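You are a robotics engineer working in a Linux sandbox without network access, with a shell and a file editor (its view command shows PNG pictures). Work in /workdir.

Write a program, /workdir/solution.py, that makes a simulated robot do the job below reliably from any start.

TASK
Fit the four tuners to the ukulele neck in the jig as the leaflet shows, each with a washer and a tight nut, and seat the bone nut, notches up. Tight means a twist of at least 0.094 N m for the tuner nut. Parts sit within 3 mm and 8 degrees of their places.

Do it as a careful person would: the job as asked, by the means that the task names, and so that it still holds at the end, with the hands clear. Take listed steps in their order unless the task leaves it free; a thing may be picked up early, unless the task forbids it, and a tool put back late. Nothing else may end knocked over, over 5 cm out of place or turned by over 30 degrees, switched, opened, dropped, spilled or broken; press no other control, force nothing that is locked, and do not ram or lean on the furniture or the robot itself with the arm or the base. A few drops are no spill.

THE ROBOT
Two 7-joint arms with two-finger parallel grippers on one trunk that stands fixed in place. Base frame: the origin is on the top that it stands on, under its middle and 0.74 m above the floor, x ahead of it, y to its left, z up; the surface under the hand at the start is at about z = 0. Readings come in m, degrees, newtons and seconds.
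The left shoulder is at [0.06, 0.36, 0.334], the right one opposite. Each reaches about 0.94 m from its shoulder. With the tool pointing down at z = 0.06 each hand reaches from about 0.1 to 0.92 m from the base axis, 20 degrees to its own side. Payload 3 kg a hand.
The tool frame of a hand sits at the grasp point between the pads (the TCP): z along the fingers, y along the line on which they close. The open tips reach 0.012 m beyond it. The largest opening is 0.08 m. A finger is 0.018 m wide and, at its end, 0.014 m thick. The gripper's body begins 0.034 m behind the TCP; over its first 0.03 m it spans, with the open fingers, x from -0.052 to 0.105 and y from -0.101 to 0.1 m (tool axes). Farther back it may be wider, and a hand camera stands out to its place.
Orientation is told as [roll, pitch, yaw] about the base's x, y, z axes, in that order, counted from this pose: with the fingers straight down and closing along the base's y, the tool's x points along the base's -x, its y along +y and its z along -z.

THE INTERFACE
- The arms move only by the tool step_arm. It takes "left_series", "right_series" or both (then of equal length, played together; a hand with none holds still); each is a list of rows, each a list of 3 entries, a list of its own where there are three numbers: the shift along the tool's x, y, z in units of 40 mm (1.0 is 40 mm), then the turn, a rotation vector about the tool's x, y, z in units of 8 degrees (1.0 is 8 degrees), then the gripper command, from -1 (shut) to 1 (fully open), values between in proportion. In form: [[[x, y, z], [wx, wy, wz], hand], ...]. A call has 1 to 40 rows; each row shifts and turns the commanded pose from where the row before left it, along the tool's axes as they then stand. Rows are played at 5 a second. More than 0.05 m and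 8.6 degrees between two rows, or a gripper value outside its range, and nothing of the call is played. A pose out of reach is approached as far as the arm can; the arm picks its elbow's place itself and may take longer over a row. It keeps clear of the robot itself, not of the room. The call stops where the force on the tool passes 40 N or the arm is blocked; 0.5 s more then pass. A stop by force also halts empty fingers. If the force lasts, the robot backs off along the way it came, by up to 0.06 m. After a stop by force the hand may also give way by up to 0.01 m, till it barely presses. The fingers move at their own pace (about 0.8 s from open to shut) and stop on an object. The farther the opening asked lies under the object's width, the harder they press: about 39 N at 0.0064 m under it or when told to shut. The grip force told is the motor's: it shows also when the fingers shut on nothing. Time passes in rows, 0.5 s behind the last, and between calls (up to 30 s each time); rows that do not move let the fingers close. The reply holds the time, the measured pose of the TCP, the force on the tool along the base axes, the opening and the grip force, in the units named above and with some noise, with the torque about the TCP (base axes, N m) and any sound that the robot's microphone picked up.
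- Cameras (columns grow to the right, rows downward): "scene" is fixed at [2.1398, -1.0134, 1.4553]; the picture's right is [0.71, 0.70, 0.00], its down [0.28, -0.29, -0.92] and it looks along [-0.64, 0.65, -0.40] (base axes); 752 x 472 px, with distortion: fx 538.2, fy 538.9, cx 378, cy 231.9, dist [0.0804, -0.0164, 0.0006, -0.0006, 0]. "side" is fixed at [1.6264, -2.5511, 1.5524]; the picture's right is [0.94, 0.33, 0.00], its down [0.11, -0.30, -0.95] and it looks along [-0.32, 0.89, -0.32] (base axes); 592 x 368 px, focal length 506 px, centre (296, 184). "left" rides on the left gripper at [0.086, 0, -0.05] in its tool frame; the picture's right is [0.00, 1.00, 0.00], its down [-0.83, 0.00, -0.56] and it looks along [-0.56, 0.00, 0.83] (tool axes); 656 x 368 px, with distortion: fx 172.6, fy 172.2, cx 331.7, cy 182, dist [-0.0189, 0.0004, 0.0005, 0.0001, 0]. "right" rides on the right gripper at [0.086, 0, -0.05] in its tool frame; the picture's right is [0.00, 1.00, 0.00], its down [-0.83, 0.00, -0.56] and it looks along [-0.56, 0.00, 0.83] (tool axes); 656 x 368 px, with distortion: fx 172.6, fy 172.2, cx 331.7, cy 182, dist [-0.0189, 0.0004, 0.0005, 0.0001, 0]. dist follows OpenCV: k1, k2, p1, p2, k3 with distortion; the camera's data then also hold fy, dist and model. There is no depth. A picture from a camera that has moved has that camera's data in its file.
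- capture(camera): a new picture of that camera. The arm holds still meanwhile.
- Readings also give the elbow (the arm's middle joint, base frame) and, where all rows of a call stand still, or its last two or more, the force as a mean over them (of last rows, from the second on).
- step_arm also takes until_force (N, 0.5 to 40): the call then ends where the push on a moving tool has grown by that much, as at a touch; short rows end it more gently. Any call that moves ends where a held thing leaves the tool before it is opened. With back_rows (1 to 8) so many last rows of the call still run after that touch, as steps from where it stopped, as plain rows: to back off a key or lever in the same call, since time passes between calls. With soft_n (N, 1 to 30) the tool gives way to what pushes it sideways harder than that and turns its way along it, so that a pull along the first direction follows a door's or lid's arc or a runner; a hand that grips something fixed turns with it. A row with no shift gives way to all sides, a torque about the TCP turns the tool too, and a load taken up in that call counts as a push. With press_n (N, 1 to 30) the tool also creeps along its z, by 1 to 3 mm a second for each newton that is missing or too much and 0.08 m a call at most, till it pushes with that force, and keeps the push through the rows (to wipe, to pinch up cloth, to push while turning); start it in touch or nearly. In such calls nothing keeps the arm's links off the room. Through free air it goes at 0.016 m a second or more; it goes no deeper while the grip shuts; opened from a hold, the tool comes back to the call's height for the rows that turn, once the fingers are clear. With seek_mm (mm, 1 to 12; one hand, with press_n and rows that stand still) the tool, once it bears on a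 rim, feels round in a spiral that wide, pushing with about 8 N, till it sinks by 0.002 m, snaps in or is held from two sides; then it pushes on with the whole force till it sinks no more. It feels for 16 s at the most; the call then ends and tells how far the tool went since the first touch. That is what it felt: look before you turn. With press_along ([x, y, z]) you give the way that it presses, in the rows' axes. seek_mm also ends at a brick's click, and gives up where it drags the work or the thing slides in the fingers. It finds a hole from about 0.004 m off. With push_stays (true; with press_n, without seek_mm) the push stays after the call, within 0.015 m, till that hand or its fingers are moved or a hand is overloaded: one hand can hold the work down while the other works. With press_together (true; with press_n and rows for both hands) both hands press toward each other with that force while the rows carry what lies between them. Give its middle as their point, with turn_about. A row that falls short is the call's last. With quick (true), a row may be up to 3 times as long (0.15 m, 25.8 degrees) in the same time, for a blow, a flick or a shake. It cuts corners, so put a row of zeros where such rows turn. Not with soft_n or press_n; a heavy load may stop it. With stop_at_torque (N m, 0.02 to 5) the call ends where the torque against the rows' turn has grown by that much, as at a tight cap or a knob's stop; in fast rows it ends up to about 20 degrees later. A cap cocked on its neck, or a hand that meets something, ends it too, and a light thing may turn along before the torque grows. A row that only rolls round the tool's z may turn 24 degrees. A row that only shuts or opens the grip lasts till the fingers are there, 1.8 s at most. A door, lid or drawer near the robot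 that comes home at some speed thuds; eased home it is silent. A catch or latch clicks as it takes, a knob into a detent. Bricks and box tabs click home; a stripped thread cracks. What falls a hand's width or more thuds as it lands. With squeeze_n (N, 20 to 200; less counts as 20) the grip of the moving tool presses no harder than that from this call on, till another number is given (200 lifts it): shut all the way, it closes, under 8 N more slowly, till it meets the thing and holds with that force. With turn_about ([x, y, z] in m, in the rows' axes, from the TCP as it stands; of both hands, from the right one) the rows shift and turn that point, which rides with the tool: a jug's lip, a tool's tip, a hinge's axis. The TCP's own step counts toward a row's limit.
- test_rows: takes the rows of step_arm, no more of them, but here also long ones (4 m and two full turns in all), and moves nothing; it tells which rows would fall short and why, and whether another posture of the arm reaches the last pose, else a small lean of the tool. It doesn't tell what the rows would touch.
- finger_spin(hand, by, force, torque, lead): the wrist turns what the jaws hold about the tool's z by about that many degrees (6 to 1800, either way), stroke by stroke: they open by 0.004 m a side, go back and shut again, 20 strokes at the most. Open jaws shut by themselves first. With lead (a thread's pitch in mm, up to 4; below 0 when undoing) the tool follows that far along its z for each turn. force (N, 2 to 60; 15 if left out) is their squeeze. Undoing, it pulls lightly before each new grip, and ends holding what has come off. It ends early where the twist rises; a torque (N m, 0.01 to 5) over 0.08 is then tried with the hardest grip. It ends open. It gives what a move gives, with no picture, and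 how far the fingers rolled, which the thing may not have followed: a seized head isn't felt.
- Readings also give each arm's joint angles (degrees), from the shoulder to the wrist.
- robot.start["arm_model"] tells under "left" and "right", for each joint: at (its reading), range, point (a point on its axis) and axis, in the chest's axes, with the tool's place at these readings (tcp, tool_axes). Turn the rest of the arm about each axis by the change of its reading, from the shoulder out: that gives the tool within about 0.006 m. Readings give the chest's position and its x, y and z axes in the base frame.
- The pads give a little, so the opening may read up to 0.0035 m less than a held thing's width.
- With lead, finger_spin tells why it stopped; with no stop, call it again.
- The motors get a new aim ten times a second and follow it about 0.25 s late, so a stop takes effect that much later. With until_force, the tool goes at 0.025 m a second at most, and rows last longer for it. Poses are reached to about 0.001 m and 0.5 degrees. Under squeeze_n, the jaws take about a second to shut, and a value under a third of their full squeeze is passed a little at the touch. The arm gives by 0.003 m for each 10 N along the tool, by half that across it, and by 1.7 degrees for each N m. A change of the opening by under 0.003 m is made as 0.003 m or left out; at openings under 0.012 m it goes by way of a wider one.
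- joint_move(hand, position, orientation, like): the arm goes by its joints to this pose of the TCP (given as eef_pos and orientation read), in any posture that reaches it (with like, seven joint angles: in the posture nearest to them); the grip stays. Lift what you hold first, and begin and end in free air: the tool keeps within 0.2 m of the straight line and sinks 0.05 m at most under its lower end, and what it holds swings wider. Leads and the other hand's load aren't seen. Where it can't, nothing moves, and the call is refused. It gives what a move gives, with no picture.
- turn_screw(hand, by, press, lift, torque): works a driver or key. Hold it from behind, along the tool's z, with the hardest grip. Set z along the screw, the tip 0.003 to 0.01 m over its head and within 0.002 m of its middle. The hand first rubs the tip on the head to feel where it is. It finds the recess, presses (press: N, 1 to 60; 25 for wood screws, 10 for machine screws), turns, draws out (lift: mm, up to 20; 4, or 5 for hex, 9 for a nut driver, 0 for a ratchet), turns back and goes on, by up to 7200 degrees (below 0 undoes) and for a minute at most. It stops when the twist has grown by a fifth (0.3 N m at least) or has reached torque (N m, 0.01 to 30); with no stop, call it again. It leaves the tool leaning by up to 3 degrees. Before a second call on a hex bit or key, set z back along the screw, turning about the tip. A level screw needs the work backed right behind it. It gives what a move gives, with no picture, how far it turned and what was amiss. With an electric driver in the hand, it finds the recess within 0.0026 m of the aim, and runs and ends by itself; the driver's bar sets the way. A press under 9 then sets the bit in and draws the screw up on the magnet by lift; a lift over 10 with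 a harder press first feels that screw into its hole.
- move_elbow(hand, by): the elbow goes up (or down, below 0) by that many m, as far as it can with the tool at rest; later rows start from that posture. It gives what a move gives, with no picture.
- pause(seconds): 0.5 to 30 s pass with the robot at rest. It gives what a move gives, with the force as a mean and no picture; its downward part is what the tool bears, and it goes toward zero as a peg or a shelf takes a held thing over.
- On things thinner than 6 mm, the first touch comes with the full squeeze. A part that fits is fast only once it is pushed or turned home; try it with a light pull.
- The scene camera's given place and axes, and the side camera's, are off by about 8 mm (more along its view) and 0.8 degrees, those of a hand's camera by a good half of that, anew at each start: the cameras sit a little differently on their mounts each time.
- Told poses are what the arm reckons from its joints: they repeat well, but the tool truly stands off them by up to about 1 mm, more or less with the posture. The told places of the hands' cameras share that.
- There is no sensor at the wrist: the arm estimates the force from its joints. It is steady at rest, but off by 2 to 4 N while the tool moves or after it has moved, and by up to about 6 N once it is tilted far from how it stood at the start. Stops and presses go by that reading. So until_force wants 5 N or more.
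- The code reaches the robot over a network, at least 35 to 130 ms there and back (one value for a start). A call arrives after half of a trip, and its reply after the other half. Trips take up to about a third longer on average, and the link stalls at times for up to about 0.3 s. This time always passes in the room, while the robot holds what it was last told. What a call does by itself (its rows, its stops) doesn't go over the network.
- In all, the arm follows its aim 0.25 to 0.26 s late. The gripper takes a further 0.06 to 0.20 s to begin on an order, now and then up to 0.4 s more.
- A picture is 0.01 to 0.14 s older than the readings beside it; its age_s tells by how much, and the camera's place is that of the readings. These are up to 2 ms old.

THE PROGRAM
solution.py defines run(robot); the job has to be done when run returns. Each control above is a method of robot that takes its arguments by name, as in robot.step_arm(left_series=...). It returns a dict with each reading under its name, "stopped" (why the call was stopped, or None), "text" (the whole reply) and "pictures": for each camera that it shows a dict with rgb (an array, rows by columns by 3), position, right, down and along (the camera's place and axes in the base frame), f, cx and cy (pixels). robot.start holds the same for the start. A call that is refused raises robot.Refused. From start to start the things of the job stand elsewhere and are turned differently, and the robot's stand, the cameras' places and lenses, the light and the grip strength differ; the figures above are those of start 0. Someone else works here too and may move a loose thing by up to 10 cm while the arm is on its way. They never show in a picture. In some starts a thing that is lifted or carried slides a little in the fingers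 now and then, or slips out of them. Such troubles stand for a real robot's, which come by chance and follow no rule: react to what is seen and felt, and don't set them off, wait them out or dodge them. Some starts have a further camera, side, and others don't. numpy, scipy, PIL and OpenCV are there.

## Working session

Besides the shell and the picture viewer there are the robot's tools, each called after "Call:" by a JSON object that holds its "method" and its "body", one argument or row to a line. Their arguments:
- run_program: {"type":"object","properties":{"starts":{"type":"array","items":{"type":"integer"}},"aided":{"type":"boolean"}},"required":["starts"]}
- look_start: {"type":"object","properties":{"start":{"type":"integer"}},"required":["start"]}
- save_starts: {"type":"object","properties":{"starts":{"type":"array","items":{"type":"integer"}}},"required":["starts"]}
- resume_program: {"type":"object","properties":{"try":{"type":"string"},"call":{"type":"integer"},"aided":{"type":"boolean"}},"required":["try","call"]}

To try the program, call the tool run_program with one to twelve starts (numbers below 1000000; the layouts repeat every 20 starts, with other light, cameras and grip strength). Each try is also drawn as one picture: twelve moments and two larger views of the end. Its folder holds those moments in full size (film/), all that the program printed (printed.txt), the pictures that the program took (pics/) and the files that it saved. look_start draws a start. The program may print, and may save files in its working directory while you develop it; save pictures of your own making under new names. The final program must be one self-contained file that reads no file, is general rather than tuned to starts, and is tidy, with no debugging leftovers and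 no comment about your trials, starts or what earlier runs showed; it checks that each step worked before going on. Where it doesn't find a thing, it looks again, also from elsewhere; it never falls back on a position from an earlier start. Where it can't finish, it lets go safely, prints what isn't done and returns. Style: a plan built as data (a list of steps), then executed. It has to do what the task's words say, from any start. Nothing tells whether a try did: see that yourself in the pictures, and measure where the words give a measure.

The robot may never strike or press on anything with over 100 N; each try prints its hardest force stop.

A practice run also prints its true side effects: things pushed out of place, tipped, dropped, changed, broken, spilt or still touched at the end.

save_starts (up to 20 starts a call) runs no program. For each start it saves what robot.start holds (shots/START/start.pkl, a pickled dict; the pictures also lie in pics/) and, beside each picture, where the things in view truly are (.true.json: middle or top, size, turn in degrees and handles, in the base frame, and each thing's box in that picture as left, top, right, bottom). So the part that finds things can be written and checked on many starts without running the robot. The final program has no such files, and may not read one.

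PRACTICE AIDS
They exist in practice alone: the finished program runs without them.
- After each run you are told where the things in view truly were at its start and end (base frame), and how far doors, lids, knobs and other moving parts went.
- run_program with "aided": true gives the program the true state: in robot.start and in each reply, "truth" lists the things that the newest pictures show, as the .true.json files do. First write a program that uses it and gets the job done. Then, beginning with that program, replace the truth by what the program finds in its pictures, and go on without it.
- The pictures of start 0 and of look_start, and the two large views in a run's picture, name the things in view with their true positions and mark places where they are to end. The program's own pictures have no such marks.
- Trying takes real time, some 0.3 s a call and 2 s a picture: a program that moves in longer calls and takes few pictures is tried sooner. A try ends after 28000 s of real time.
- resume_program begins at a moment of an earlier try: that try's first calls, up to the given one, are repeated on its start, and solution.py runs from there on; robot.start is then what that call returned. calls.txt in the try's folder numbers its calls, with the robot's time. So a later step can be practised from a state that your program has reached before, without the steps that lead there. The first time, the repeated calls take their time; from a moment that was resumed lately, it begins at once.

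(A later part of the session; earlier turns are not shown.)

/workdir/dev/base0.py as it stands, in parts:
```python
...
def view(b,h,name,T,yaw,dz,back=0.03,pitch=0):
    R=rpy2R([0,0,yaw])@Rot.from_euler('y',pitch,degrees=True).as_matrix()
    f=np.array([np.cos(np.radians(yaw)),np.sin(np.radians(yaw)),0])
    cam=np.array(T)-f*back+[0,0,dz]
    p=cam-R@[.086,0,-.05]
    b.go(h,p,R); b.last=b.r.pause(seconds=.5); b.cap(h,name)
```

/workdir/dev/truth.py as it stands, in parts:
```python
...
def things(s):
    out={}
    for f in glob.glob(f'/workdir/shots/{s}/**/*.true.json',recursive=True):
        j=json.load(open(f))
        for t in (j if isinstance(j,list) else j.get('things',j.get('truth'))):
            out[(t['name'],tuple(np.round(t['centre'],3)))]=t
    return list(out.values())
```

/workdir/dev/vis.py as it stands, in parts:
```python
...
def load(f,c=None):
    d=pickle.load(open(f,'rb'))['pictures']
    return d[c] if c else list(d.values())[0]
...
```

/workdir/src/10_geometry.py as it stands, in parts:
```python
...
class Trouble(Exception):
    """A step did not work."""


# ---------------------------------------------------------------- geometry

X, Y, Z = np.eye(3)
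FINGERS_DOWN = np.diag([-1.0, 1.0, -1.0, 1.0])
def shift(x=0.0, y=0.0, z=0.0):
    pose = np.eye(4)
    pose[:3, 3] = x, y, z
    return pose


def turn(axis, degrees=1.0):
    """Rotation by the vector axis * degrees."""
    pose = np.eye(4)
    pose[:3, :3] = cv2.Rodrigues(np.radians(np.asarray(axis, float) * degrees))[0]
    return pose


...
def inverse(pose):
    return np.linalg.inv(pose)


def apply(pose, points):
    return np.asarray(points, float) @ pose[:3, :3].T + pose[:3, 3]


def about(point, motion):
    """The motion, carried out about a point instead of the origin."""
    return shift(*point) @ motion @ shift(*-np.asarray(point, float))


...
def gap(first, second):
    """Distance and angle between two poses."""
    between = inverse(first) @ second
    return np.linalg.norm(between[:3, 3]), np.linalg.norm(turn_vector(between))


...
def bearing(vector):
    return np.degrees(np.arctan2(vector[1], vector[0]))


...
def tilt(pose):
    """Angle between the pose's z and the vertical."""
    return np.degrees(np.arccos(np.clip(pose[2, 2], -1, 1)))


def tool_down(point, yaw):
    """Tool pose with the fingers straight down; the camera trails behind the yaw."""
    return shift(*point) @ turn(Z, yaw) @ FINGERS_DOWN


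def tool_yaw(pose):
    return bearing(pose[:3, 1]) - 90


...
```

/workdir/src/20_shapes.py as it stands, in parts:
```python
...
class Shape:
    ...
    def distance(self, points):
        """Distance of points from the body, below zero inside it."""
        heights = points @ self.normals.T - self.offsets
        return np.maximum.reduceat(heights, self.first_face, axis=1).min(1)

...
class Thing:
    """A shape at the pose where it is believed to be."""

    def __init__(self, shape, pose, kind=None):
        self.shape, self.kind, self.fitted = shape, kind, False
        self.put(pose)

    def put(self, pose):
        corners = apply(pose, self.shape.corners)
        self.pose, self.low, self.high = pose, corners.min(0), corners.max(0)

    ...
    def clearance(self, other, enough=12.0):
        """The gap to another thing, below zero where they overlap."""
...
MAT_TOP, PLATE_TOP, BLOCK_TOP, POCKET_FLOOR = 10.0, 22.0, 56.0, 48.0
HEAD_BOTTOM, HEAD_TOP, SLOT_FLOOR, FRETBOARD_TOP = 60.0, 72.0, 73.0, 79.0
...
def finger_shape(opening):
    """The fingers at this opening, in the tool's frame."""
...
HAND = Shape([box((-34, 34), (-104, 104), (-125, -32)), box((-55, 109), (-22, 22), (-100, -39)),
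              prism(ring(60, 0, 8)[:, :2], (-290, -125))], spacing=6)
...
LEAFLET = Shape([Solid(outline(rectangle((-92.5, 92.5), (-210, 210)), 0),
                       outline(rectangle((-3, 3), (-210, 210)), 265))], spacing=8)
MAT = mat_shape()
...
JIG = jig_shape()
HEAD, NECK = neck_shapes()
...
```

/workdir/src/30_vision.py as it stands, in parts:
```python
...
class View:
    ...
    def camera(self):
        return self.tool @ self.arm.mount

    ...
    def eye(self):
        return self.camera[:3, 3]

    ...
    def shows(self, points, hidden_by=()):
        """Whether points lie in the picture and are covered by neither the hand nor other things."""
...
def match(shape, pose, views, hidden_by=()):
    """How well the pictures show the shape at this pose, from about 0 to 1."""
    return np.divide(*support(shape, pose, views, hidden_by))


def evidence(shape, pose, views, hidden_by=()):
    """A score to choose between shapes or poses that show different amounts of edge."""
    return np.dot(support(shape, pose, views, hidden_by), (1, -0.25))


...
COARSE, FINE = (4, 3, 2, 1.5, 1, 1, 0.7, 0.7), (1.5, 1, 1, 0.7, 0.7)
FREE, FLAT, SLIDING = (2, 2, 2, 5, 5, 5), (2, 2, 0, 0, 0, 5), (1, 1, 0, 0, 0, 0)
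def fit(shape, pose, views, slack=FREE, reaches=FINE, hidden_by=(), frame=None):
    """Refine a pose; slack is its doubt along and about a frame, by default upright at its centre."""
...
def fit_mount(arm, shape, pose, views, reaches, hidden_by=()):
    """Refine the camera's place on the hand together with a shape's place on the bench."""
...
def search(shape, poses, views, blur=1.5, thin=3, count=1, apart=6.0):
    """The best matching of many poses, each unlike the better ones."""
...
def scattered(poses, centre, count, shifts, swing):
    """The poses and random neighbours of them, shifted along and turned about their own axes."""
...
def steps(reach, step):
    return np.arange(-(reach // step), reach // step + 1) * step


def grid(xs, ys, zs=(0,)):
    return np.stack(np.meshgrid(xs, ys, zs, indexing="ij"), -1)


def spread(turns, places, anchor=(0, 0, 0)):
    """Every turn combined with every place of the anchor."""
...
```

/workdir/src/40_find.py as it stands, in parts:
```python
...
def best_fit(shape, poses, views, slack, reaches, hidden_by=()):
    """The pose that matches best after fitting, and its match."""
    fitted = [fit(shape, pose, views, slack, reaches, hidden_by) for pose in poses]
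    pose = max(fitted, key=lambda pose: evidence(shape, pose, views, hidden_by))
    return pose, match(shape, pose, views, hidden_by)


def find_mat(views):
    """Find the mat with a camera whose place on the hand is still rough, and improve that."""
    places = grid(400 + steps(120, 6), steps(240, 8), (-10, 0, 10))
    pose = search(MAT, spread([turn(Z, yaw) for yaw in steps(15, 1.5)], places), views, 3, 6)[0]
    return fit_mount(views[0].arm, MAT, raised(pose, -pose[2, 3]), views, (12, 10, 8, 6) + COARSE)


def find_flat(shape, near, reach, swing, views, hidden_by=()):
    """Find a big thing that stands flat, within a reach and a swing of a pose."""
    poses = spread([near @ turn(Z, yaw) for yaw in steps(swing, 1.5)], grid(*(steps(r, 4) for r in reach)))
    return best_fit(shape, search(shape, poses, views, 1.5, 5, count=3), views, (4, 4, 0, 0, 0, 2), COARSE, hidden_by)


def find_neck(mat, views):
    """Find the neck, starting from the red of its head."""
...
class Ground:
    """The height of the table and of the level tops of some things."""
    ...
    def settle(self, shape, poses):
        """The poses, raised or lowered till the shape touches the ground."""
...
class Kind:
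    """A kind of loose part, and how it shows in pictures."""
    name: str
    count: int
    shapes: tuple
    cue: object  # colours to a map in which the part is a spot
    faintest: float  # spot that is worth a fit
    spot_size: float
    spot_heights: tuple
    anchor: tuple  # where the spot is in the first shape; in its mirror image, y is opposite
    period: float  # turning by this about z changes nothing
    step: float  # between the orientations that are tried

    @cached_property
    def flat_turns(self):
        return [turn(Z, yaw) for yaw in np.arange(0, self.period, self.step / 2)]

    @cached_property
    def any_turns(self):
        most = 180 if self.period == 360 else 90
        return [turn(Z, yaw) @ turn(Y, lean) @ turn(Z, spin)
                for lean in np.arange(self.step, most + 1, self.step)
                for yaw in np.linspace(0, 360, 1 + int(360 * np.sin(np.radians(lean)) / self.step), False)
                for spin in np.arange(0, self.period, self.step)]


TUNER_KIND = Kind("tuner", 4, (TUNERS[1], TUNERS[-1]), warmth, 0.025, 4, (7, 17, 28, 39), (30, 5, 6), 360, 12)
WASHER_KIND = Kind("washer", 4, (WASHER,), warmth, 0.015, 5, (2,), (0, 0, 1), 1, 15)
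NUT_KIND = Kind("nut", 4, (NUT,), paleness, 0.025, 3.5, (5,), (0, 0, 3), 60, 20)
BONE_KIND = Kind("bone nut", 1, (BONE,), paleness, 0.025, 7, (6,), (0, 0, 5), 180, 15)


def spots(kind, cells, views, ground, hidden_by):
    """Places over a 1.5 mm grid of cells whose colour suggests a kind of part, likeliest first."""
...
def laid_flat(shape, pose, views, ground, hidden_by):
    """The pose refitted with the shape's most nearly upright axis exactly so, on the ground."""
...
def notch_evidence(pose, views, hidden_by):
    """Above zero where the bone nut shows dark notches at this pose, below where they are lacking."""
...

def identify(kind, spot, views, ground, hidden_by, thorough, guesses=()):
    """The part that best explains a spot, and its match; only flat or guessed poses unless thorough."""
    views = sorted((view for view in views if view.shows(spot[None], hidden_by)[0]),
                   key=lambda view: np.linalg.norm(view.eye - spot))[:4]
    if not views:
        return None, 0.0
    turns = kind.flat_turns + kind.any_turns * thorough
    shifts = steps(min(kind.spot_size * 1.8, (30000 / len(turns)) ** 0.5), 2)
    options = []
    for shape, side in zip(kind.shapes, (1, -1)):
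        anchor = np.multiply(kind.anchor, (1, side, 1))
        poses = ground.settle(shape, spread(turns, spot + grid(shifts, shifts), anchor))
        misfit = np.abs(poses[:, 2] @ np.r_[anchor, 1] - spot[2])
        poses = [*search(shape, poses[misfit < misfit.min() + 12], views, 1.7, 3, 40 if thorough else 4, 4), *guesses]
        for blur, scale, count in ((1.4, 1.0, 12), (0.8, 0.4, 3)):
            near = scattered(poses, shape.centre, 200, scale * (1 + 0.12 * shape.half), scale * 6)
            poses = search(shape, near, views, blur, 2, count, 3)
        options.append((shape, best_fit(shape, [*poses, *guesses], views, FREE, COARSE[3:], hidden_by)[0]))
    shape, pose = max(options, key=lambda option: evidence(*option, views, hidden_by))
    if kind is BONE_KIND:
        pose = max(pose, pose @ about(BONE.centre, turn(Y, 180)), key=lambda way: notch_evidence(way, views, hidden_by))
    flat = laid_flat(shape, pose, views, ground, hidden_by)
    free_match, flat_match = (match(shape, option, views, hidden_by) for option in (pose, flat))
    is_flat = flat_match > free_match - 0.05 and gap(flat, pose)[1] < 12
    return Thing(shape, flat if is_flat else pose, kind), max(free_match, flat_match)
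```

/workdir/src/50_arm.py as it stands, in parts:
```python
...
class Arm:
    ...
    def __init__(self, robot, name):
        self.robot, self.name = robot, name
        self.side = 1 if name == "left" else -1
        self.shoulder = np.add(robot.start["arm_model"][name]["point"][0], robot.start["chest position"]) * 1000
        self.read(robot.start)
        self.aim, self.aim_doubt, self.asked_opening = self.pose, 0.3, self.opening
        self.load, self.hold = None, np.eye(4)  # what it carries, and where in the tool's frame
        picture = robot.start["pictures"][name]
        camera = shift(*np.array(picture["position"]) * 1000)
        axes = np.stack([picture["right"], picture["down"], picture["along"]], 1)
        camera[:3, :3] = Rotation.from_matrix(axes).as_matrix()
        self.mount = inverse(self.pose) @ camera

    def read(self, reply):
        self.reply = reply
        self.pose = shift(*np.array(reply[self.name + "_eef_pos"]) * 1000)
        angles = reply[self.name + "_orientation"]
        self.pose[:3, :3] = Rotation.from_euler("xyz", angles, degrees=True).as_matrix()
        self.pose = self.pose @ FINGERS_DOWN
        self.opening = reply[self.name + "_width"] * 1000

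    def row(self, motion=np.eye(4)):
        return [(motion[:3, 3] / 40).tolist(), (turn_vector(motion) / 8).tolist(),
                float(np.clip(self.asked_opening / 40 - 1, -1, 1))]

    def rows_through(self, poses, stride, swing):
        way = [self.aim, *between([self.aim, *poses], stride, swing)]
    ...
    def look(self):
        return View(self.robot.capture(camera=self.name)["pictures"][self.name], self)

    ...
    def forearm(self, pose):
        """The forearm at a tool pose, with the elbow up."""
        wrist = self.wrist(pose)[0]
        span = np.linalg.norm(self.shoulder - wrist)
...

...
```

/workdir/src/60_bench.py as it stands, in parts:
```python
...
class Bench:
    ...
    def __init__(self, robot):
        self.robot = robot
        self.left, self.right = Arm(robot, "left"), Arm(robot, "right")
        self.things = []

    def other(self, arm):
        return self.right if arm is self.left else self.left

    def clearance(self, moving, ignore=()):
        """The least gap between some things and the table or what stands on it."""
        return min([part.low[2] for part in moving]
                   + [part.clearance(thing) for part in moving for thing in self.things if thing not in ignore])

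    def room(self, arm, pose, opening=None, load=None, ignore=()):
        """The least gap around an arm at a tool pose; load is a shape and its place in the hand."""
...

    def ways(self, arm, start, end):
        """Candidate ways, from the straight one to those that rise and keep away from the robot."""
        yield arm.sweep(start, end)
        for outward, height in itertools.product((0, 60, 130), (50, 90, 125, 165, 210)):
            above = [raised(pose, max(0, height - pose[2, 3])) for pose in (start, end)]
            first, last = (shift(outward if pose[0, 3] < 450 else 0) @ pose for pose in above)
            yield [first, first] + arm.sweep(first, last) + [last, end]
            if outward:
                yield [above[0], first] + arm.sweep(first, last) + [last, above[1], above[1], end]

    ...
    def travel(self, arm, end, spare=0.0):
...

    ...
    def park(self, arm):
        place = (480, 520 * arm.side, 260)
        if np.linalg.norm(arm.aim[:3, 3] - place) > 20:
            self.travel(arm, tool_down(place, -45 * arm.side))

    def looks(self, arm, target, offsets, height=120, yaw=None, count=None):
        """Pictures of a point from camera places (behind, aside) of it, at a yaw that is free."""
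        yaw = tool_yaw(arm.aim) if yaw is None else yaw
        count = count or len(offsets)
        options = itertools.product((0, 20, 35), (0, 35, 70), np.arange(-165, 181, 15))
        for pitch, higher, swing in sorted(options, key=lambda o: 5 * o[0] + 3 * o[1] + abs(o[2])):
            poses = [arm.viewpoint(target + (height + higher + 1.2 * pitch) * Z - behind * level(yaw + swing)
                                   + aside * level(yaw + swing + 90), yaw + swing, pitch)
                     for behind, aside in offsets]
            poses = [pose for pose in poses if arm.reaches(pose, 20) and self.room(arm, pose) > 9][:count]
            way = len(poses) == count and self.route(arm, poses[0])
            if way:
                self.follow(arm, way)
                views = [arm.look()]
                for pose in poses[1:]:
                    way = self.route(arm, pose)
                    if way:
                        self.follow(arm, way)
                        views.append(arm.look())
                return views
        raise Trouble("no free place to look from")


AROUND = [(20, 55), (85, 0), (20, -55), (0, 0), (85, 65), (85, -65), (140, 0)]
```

```bash
cd /workdir && python3 - <<'E'
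import re
def sub(f,a,b):
    s=open(f).read(); assert s.count(a)==1,(f,a,s.count(a)); open(f,'w').write(s.replace(a,b))
sub('src/20_shapes.py','''    def __init__(self, shape, pose, kind=None):
        self.shape, self.kind, self.fitted = shape, kind, False
        self.put(pose)
''','''    def __init__(self, shape, pose, kind=None, score=0.0):
        self.shape, self.kind = shape, kind
        self.score = score  # how well it matched the pictures
        self.seat = None  # its pose in the jig's frame, once it is fitted
        self.snags = 0  # how often handling it has failed
        self.put(pose)
''')
sub('src/40_find.py','''    faintest: float  # spot that is worth a fit
''','''    faintest: float  # spot that is worth a fit
    sure: float  # match from close by that leaves no doubt
''')
sub('src/40_find.py','''warmth, 0.025, 4, (7, 17, 28, 39), (30, 5, 6), 360, 12)''','''warmth, 0.025, 0.35, 4, (7, 17, 28, 39), (30, 5, 6), 360, 12)''')
sub('src/40_find.py','''warmth, 0.015, 5,''','''warmth, 0.015, 0.45, 5,''')
sub('src/40_find.py','''paleness, 0.025, 3.5,''','''paleness, 0.025, 0.42, 3.5,''')
sub('src/40_find.py','''paleness, 0.025, 7, (6,), (0, 0, 5), 180, 15)
''','''paleness, 0.025, 0.45, 7, (6,), (0, 0, 5), 180, 15)
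KINDS = (TUNER_KIND, WASHER_KIND, BONE_KIND, NUT_KIND)
''')
sub('src/40_find.py','''    @cached_property
    def flat_turns(self):''','''    def anchor_of(self, shape):
        return np.multiply(self.anchor, (1, 1 if shape is self.shapes[0] else -1, 1))

    @cached_property
    def flat_turns(self):''')
s=open('src/40_find.py').read()
s=s[:s.index('def identify(')]+'''def identify(kind, spot, views, ground, hidden_by, thorough, guesses=()):
    """The part that best explains a spot; only flat or guessed poses are tried unless thorough."""
    views = sorted((view for view in views if view.shows(spot[None])[0]),
                   key=lambda view: np.linalg.norm(view.eye - spot))[:4]
    turns = kind.flat_turns + kind.any_turns * thorough
    shifts = steps(min(kind.spot_size * 1.8, (30000 / len(turns)) ** 0.5), 2)
    if not views:
        return Thing(kind.shapes[0], shift(*spot), kind)
    options = []
    for shape in kind.shapes:
        anchor = kind.anchor_of(shape)
        poses = ground.settle(shape, spread(turns, spot + grid(shifts, shifts), anchor))
        misfit = np.abs(poses[:, 2] @ np.r_[anchor, 1] - spot[2])
        poses = [*search(shape, poses[misfit < misfit.min() + 12], views, 1.7, 3, 40 if thorough else 4, 4), *guesses]
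        for blur, scale, count in ((1.4, 1.0, 12), (0.8, 0.4, 3)):
            near = scattered(poses, shape.centre, 200, scale * (1 + 0.12 * shape.half), scale * 6)
            poses = search(shape, near, views, blur, 2, count, 3)
        options.append((shape, best_fit(shape, [*poses, *guesses], views, FREE, COARSE[3:], hidden_by)[0]))
    shape, pose = max(options, key=lambda option: evidence(*option, views, hidden_by))
    ways_up = pose, pose @ about(shape.centre, turn(Y, 180))
    if kind is BONE_KIND:
        pose = max(ways_up, key=lambda way: notch_evidence(way, views, hidden_by))
    elif kind is not TUNER_KIND:
        pose = min(ways_up, key=tilt)
    flat = laid_flat(shape, pose, views, ground, hidden_by)
    free_match, flat_match = (match(shape, option, views, hidden_by) for option in (pose, flat))
    is_flat = flat_match > free_match - 0.05 and gap(flat, pose)[1] < (25 if kind is BONE_KIND else 12)
    return Thing(shape, flat if is_flat else pose, kind, max(free_match, flat_match))


'''
open('src/40_find.py','w').write(s)

sub('src/50_arm.py','''        self.read(robot.start)
        self.aim, self.aim_doubt, self.asked_opening = self.pose, 0.3, self.opening
        self.load, self.hold = None, np.eye(4)  # what it carries, and where in the tool's frame
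''','''        self.load, self.hold, self.held_width = None, np.eye(4), 0.0  # what it carries, and how
        self.read(robot.start)
        self.aim, self.aim_doubt, self.asked_opening = self.pose, 0.3, self.opening
''')
sub('src/50_arm.py','''        self.opening = reply[self.name + "_width"] * 1000
''','''        self.opening = reply[self.name + "_width"] * 1000
        if self.load:
            self.load.put(self.pose @ self.hold)

    def holds(self, width):
        return width - 3.5 < self.opening < width + 2.5
''')
s=open('src/60_bench.py').read()
a=s.index('    def clearance(self, moving'); b=s.index('    def ways(')
s=s[:a]+'''    def room(self, arm, pose, opening=None, ignore=None):
        """The least gap around an arm at a tool pose: as it is, or empty with a given opening."""
        moving = [Thing(finger_shape(round(opening or max(arm.opening, arm.asked_opening))), pose),
                  Thing(HAND, pose), arm.forearm(pose)]
        if arm.load and not opening:
            moving.append(Thing(arm.load.shape, pose @ arm.hold))
        other = self.other(arm)
        standing = [thing for thing in self.things if thing not in (ignore, arm.load)]
        standing += [Thing(HAND, other.pose), Thing(finger_shape(round(other.opening)), other.pose)]
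        return min([part.low[2] for part in moving] + [part.clearance(thing) for part in moving for thing in standing])

'''+s[b:]
s=s.replace('''        self.things = []
''','''        self.things = []
        self.swing = 0.0  # added to the yaw of all looks, so that a second look differs from the first
''').replace('''        yaw = tool_yaw(arm.aim) if yaw is None else yaw
''','''        yaw = (tool_yaw(arm.aim) if yaw is None else yaw) + self.swing
''').replace('''            self.travel(arm, tool_down(place, -45 * arm.side))
''','''            self.travel(arm, tool_down(place, -45 * arm.side))

    def arms_for(self, place):
        return sorted((self.left, self.right), key=lambda arm: np.linalg.norm(arm.shoulder - place))

    def call_on(self, arm):
        """Clear the bench for an arm."""
        self.park(self.other(arm))
        return arm
''').rstrip()+'\n\n\n'
open('src/60_bench.py','w').write(s)
E
cat > src/70_stock.py <<'E'
# ---------------------------------------------------------------- keeping track of things

OVERVIEWS = [(560, -40, 180), (480, -40, 180), (470, -220, 90)]  # tool x, y and yaw
SURVEY = [(90, 0, 90), (90, 120, 90), (-90, 120, 90), (-90, 0, 90), (0, -60, 0)]  # ahead, outward and yaw
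SURVEY_CENTRES = [(70, -350, 10), (70, 350, 10), (70, -110, 10), (70, 110, 10)]  # on the mat
HEAD_MIDDLE = (0, -150, HEAD_TOP)


def flat_distance(first, second):
    return np.linalg.norm((np.asarray(first) - second)[:2])


class Stock(Bench):
    """The bench, kept up to date from pictures."""

    def __init__(self, robot):
        super().__init__(robot)
        self.mat = self.leaflet = self.jig = self.neck = None
        self.calibrated = []
        self.last_seen = {}  # for each kind, where a part of it went missing
        self.mirages = []  # where a close look found nothing

    def parts(self, kind):
        return [thing for thing in self.things if thing.kind is kind]

    def fitted(self, kind):
        return [part for part in self.parts(kind) if part.seat is not None]

    def loose(self, kind):
        return [part for part in self.parts(kind) if part.seat is None]

    def ground(self):
        return Ground([self.mat, self.jig] + [self.neck] * (self.neck.seat is not None))

    def screens(self, place, but=None):
        """The things that may hide a place from a camera."""
        return [thing for thing in self.things
                if thing is not but and (thing.kind is None or flat_distance(thing.centre, place) < 100)]

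    def forget(self, part):
        self.things.remove(part)
        self.last_seen[part.kind] = part.centre

    def move_jig(self, pose):
        self.jig.put(pose)
        for thing in self.things:
            if thing.seat is not None:
                thing.put(pose @ thing.seat)

    def find_fixtures(self):
        """Find the mat, the leaflet, the jig and the neck from high above."""
        arm, views = self.call_on(self.right), []
        for x, y, yaw in OVERVIEWS:
            self.travel(arm, tool_down((x, y + self.swing, 290), yaw))
            views.append(arm.look())
        mat = self.mat.pose if self.calibrated else find_mat(views)
        leaflet, _ = find_flat(LEAFLET, mat @ shift(-207), (30, 130), 6, views)
        neck, neck_score = find_neck(mat, views)
        if self.neck and self.neck.seat is not None:
            jig, jig_score = fit(NECK, shift(*neck[:2, 3]) @ turn(Z, bearing(neck[:3, 0])), views, FLAT), neck_score
        else:
            jig, jig_score = find_flat(JIG, mat, (110, 110) if self.swing else (40, 60), 12, views, [Thing(NECK, neck)])
        if min(neck_score, jig_score) < 0.4:
            raise Trouble("the jig and the neck were not both found")
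        if not self.things:
            self.things = [Thing(shape, mat) for shape in (MAT, LEAFLET, JIG, NECK)]
            self.mat, self.leaflet, self.jig, self.neck = self.things
        for thing, pose in zip(self.things, (mat, leaflet, jig, neck)):
            thing.put(pose)
        self.move_jig(jig)

    def calibrate(self, name):
        """Measure where a camera sits on its hand, from views of the jig all round."""
        arm, views = self.call_on(getattr(self, name)), []
        for yaw, y, height in ((0, -150, 100), (90, -150, 100), (180, -150, 100), (180, 20, 170), (0, 60, 170)):
            views += self.looks(arm, apply(self.jig.pose, (0, y, BLOCK_TOP)), [(30, 0)], height, -yaw * arm.side)
        before = arm.mount
        jig = fit_mount(arm, JIG, self.jig.pose, views, (10, 8, 6) + COARSE, [self.neck])
        if match(JIG, jig, views, [self.neck]) < 0.55:
            arm.mount = before
            raise Astray(f"the {name} camera's pictures do not agree on the jig")
        self.move_jig(jig)
        self.calibrated.append(arm)

    def follow_jig(self, views, least=0.0):
        """Refit the jig, by the neck once that is in it; a move under the least is taken for noise."""
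        shape, hiding = (JIG, self.things[3:]) if self.neck.seat is None else (NECK, self.things[4:])
        hiding = [thing for thing in hiding if thing in self.screens(apply(self.jig.pose, HEAD_MIDDLE))]
        frame = self.jig.pose @ shift(*HEAD_MIDDLE)
        pose = fit(shape, self.jig.pose, views, (2, 2, 0, 0, 0, 0.5), COARSE, hiding, frame)
        if match(shape, pose, views, hiding) < 0.35:
            raise Astray("the jig is not where it was")
        if flat_distance(apply(pose, HEAD_MIDDLE), frame[:3, 3]) > least:
            self.move_jig(pose)

    def notice(self, kind, views, centre, reach):
        """Add the missing parts of a kind that the pictures show about a place."""
        if len(self.parts(kind)) >= kind.count:
            return
        ground, cells = self.ground(), centre + grid(steps(reach, 1.5), steps(reach, 1.5))[:, :, 0]
        places = [spot for spot in spots(kind, cells, views, ground, self.things[:4])
                  if apply(inverse(self.mat.pose), spot)[0] < 258
                  and all(flat_distance(spot, mirage) > 6 for mirage in self.mirages)]
        for thorough, most in ((False, 10), (True, 3)):
            known = [thing for thing in self.things if thing.kind]
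            places = [spot for spot in places
                      if all(part.shape.distance(apply(inverse(part.pose), [spot]))[0] > 4 for part in known)]
            missing = kind.count - len(self.parts(kind))
            found = [identify(kind, spot, views, ground, self.screens(spot), thorough)
                     for spot in places[:most + missing] if missing]
            for part in sorted(found, key=lambda part: -part.score):
                apart = all(part.clearance(other) > -1.5 for other in self.things if other.kind)
                if part.score > 0.8 * kind.sure and apart and len(self.parts(kind)) < kind.count:
                    self.things.append(part)

    def survey(self, centre, kinds):
        """Look for missing parts about a place on the mat."""
        centre = apply(self.mat.pose, centre)
        arm, views = self.call_on(self.arms_for(centre)[0]), []
        for ahead, outward, yaw in SURVEY:
            target = np.clip(centre + (ahead, outward * arm.side, 0), (300, -600, 10), (640, 600, 10))
            views += self.looks(arm, target, [(50, 0)], 190, -yaw * arm.side)
        for kind in kinds:
            self.notice(kind, views, centre, 230)

    def second_look(self, part, views):
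        """What the pictures show where a part is believed to be."""
        spot = apply(part.pose, part.kind.anchor_of(part.shape))
        scene = part.kind, spot, views, self.ground(), self.screens(spot, part)
        found = identify(*scene, False, [part.pose])
        if found.score < part.kind.sure + 0.1 or tilt(found.pose) > 3:
            found = max(found, identify(*scene, True, [found.pose]), key=lambda option: option.score)
        return found

    def inspect(self, arm, part):
        """Look at a part and its neighbours from close by; tells whether it is there."""
        place = part.centre
        views = self.looks(arm, place, AROUND, 105, count=3)
        neighbours = [other for kind in KINDS for other in self.loose(kind)
                      if other is not part and flat_distance(other.centre, place) < 60]
        for other in [part] + neighbours:
            found = self.second_look(other, views)
            if found.score > (other.kind.sure if other is part else other.score):
                other.shape, other.score = found.shape, found.score
                other.put(found.pose)
            elif other is part or found.score < 0.6 * other.kind.sure:
                self.forget(other)
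                self.mirages.append(other.centre)
        for kind in KINDS:
            self.notice(kind, views, place, 70)
        return part in self.things

    def locate(self, kind):
        """A loose part of a kind, seen from close by; the one that stands best comes first."""
        centres = sorted(SURVEY_CENTRES, key=lambda centre: flat_distance(
            apply(self.mat.pose, centre), self.last_seen.get(kind, self.jig.centre)))
        for _ in range(12):
            if kind in self.last_seen and len(self.parts(kind)) < kind.count:
                self.survey(apply(inverse(self.mat.pose), self.last_seen.pop(kind)), [kind])
            elif self.loose(kind):
                part = min(self.loose(kind), key=lambda part: part.snags + tilt(part.pose) / 60 - part.score)
                if self.inspect(self.call_on(self.arms_for(part.centre)[0]), part):
                    return part
            elif centres:
                self.survey(centres.pop(0), [kind])
        raise Trouble(f"no loose {kind.name} was found")


E
python3 - <<'E'
f='/workdir/src/10_geometry.py'
s=open(f).read()
s=s.replace('''    """A step did not work."""
''','''    """A step did not work."""


class Astray(Trouble):
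    """The jig or the neck is not where it was believed to be."""
''')
open(f,'w').write(s)
E
```

```text
(no output)
```

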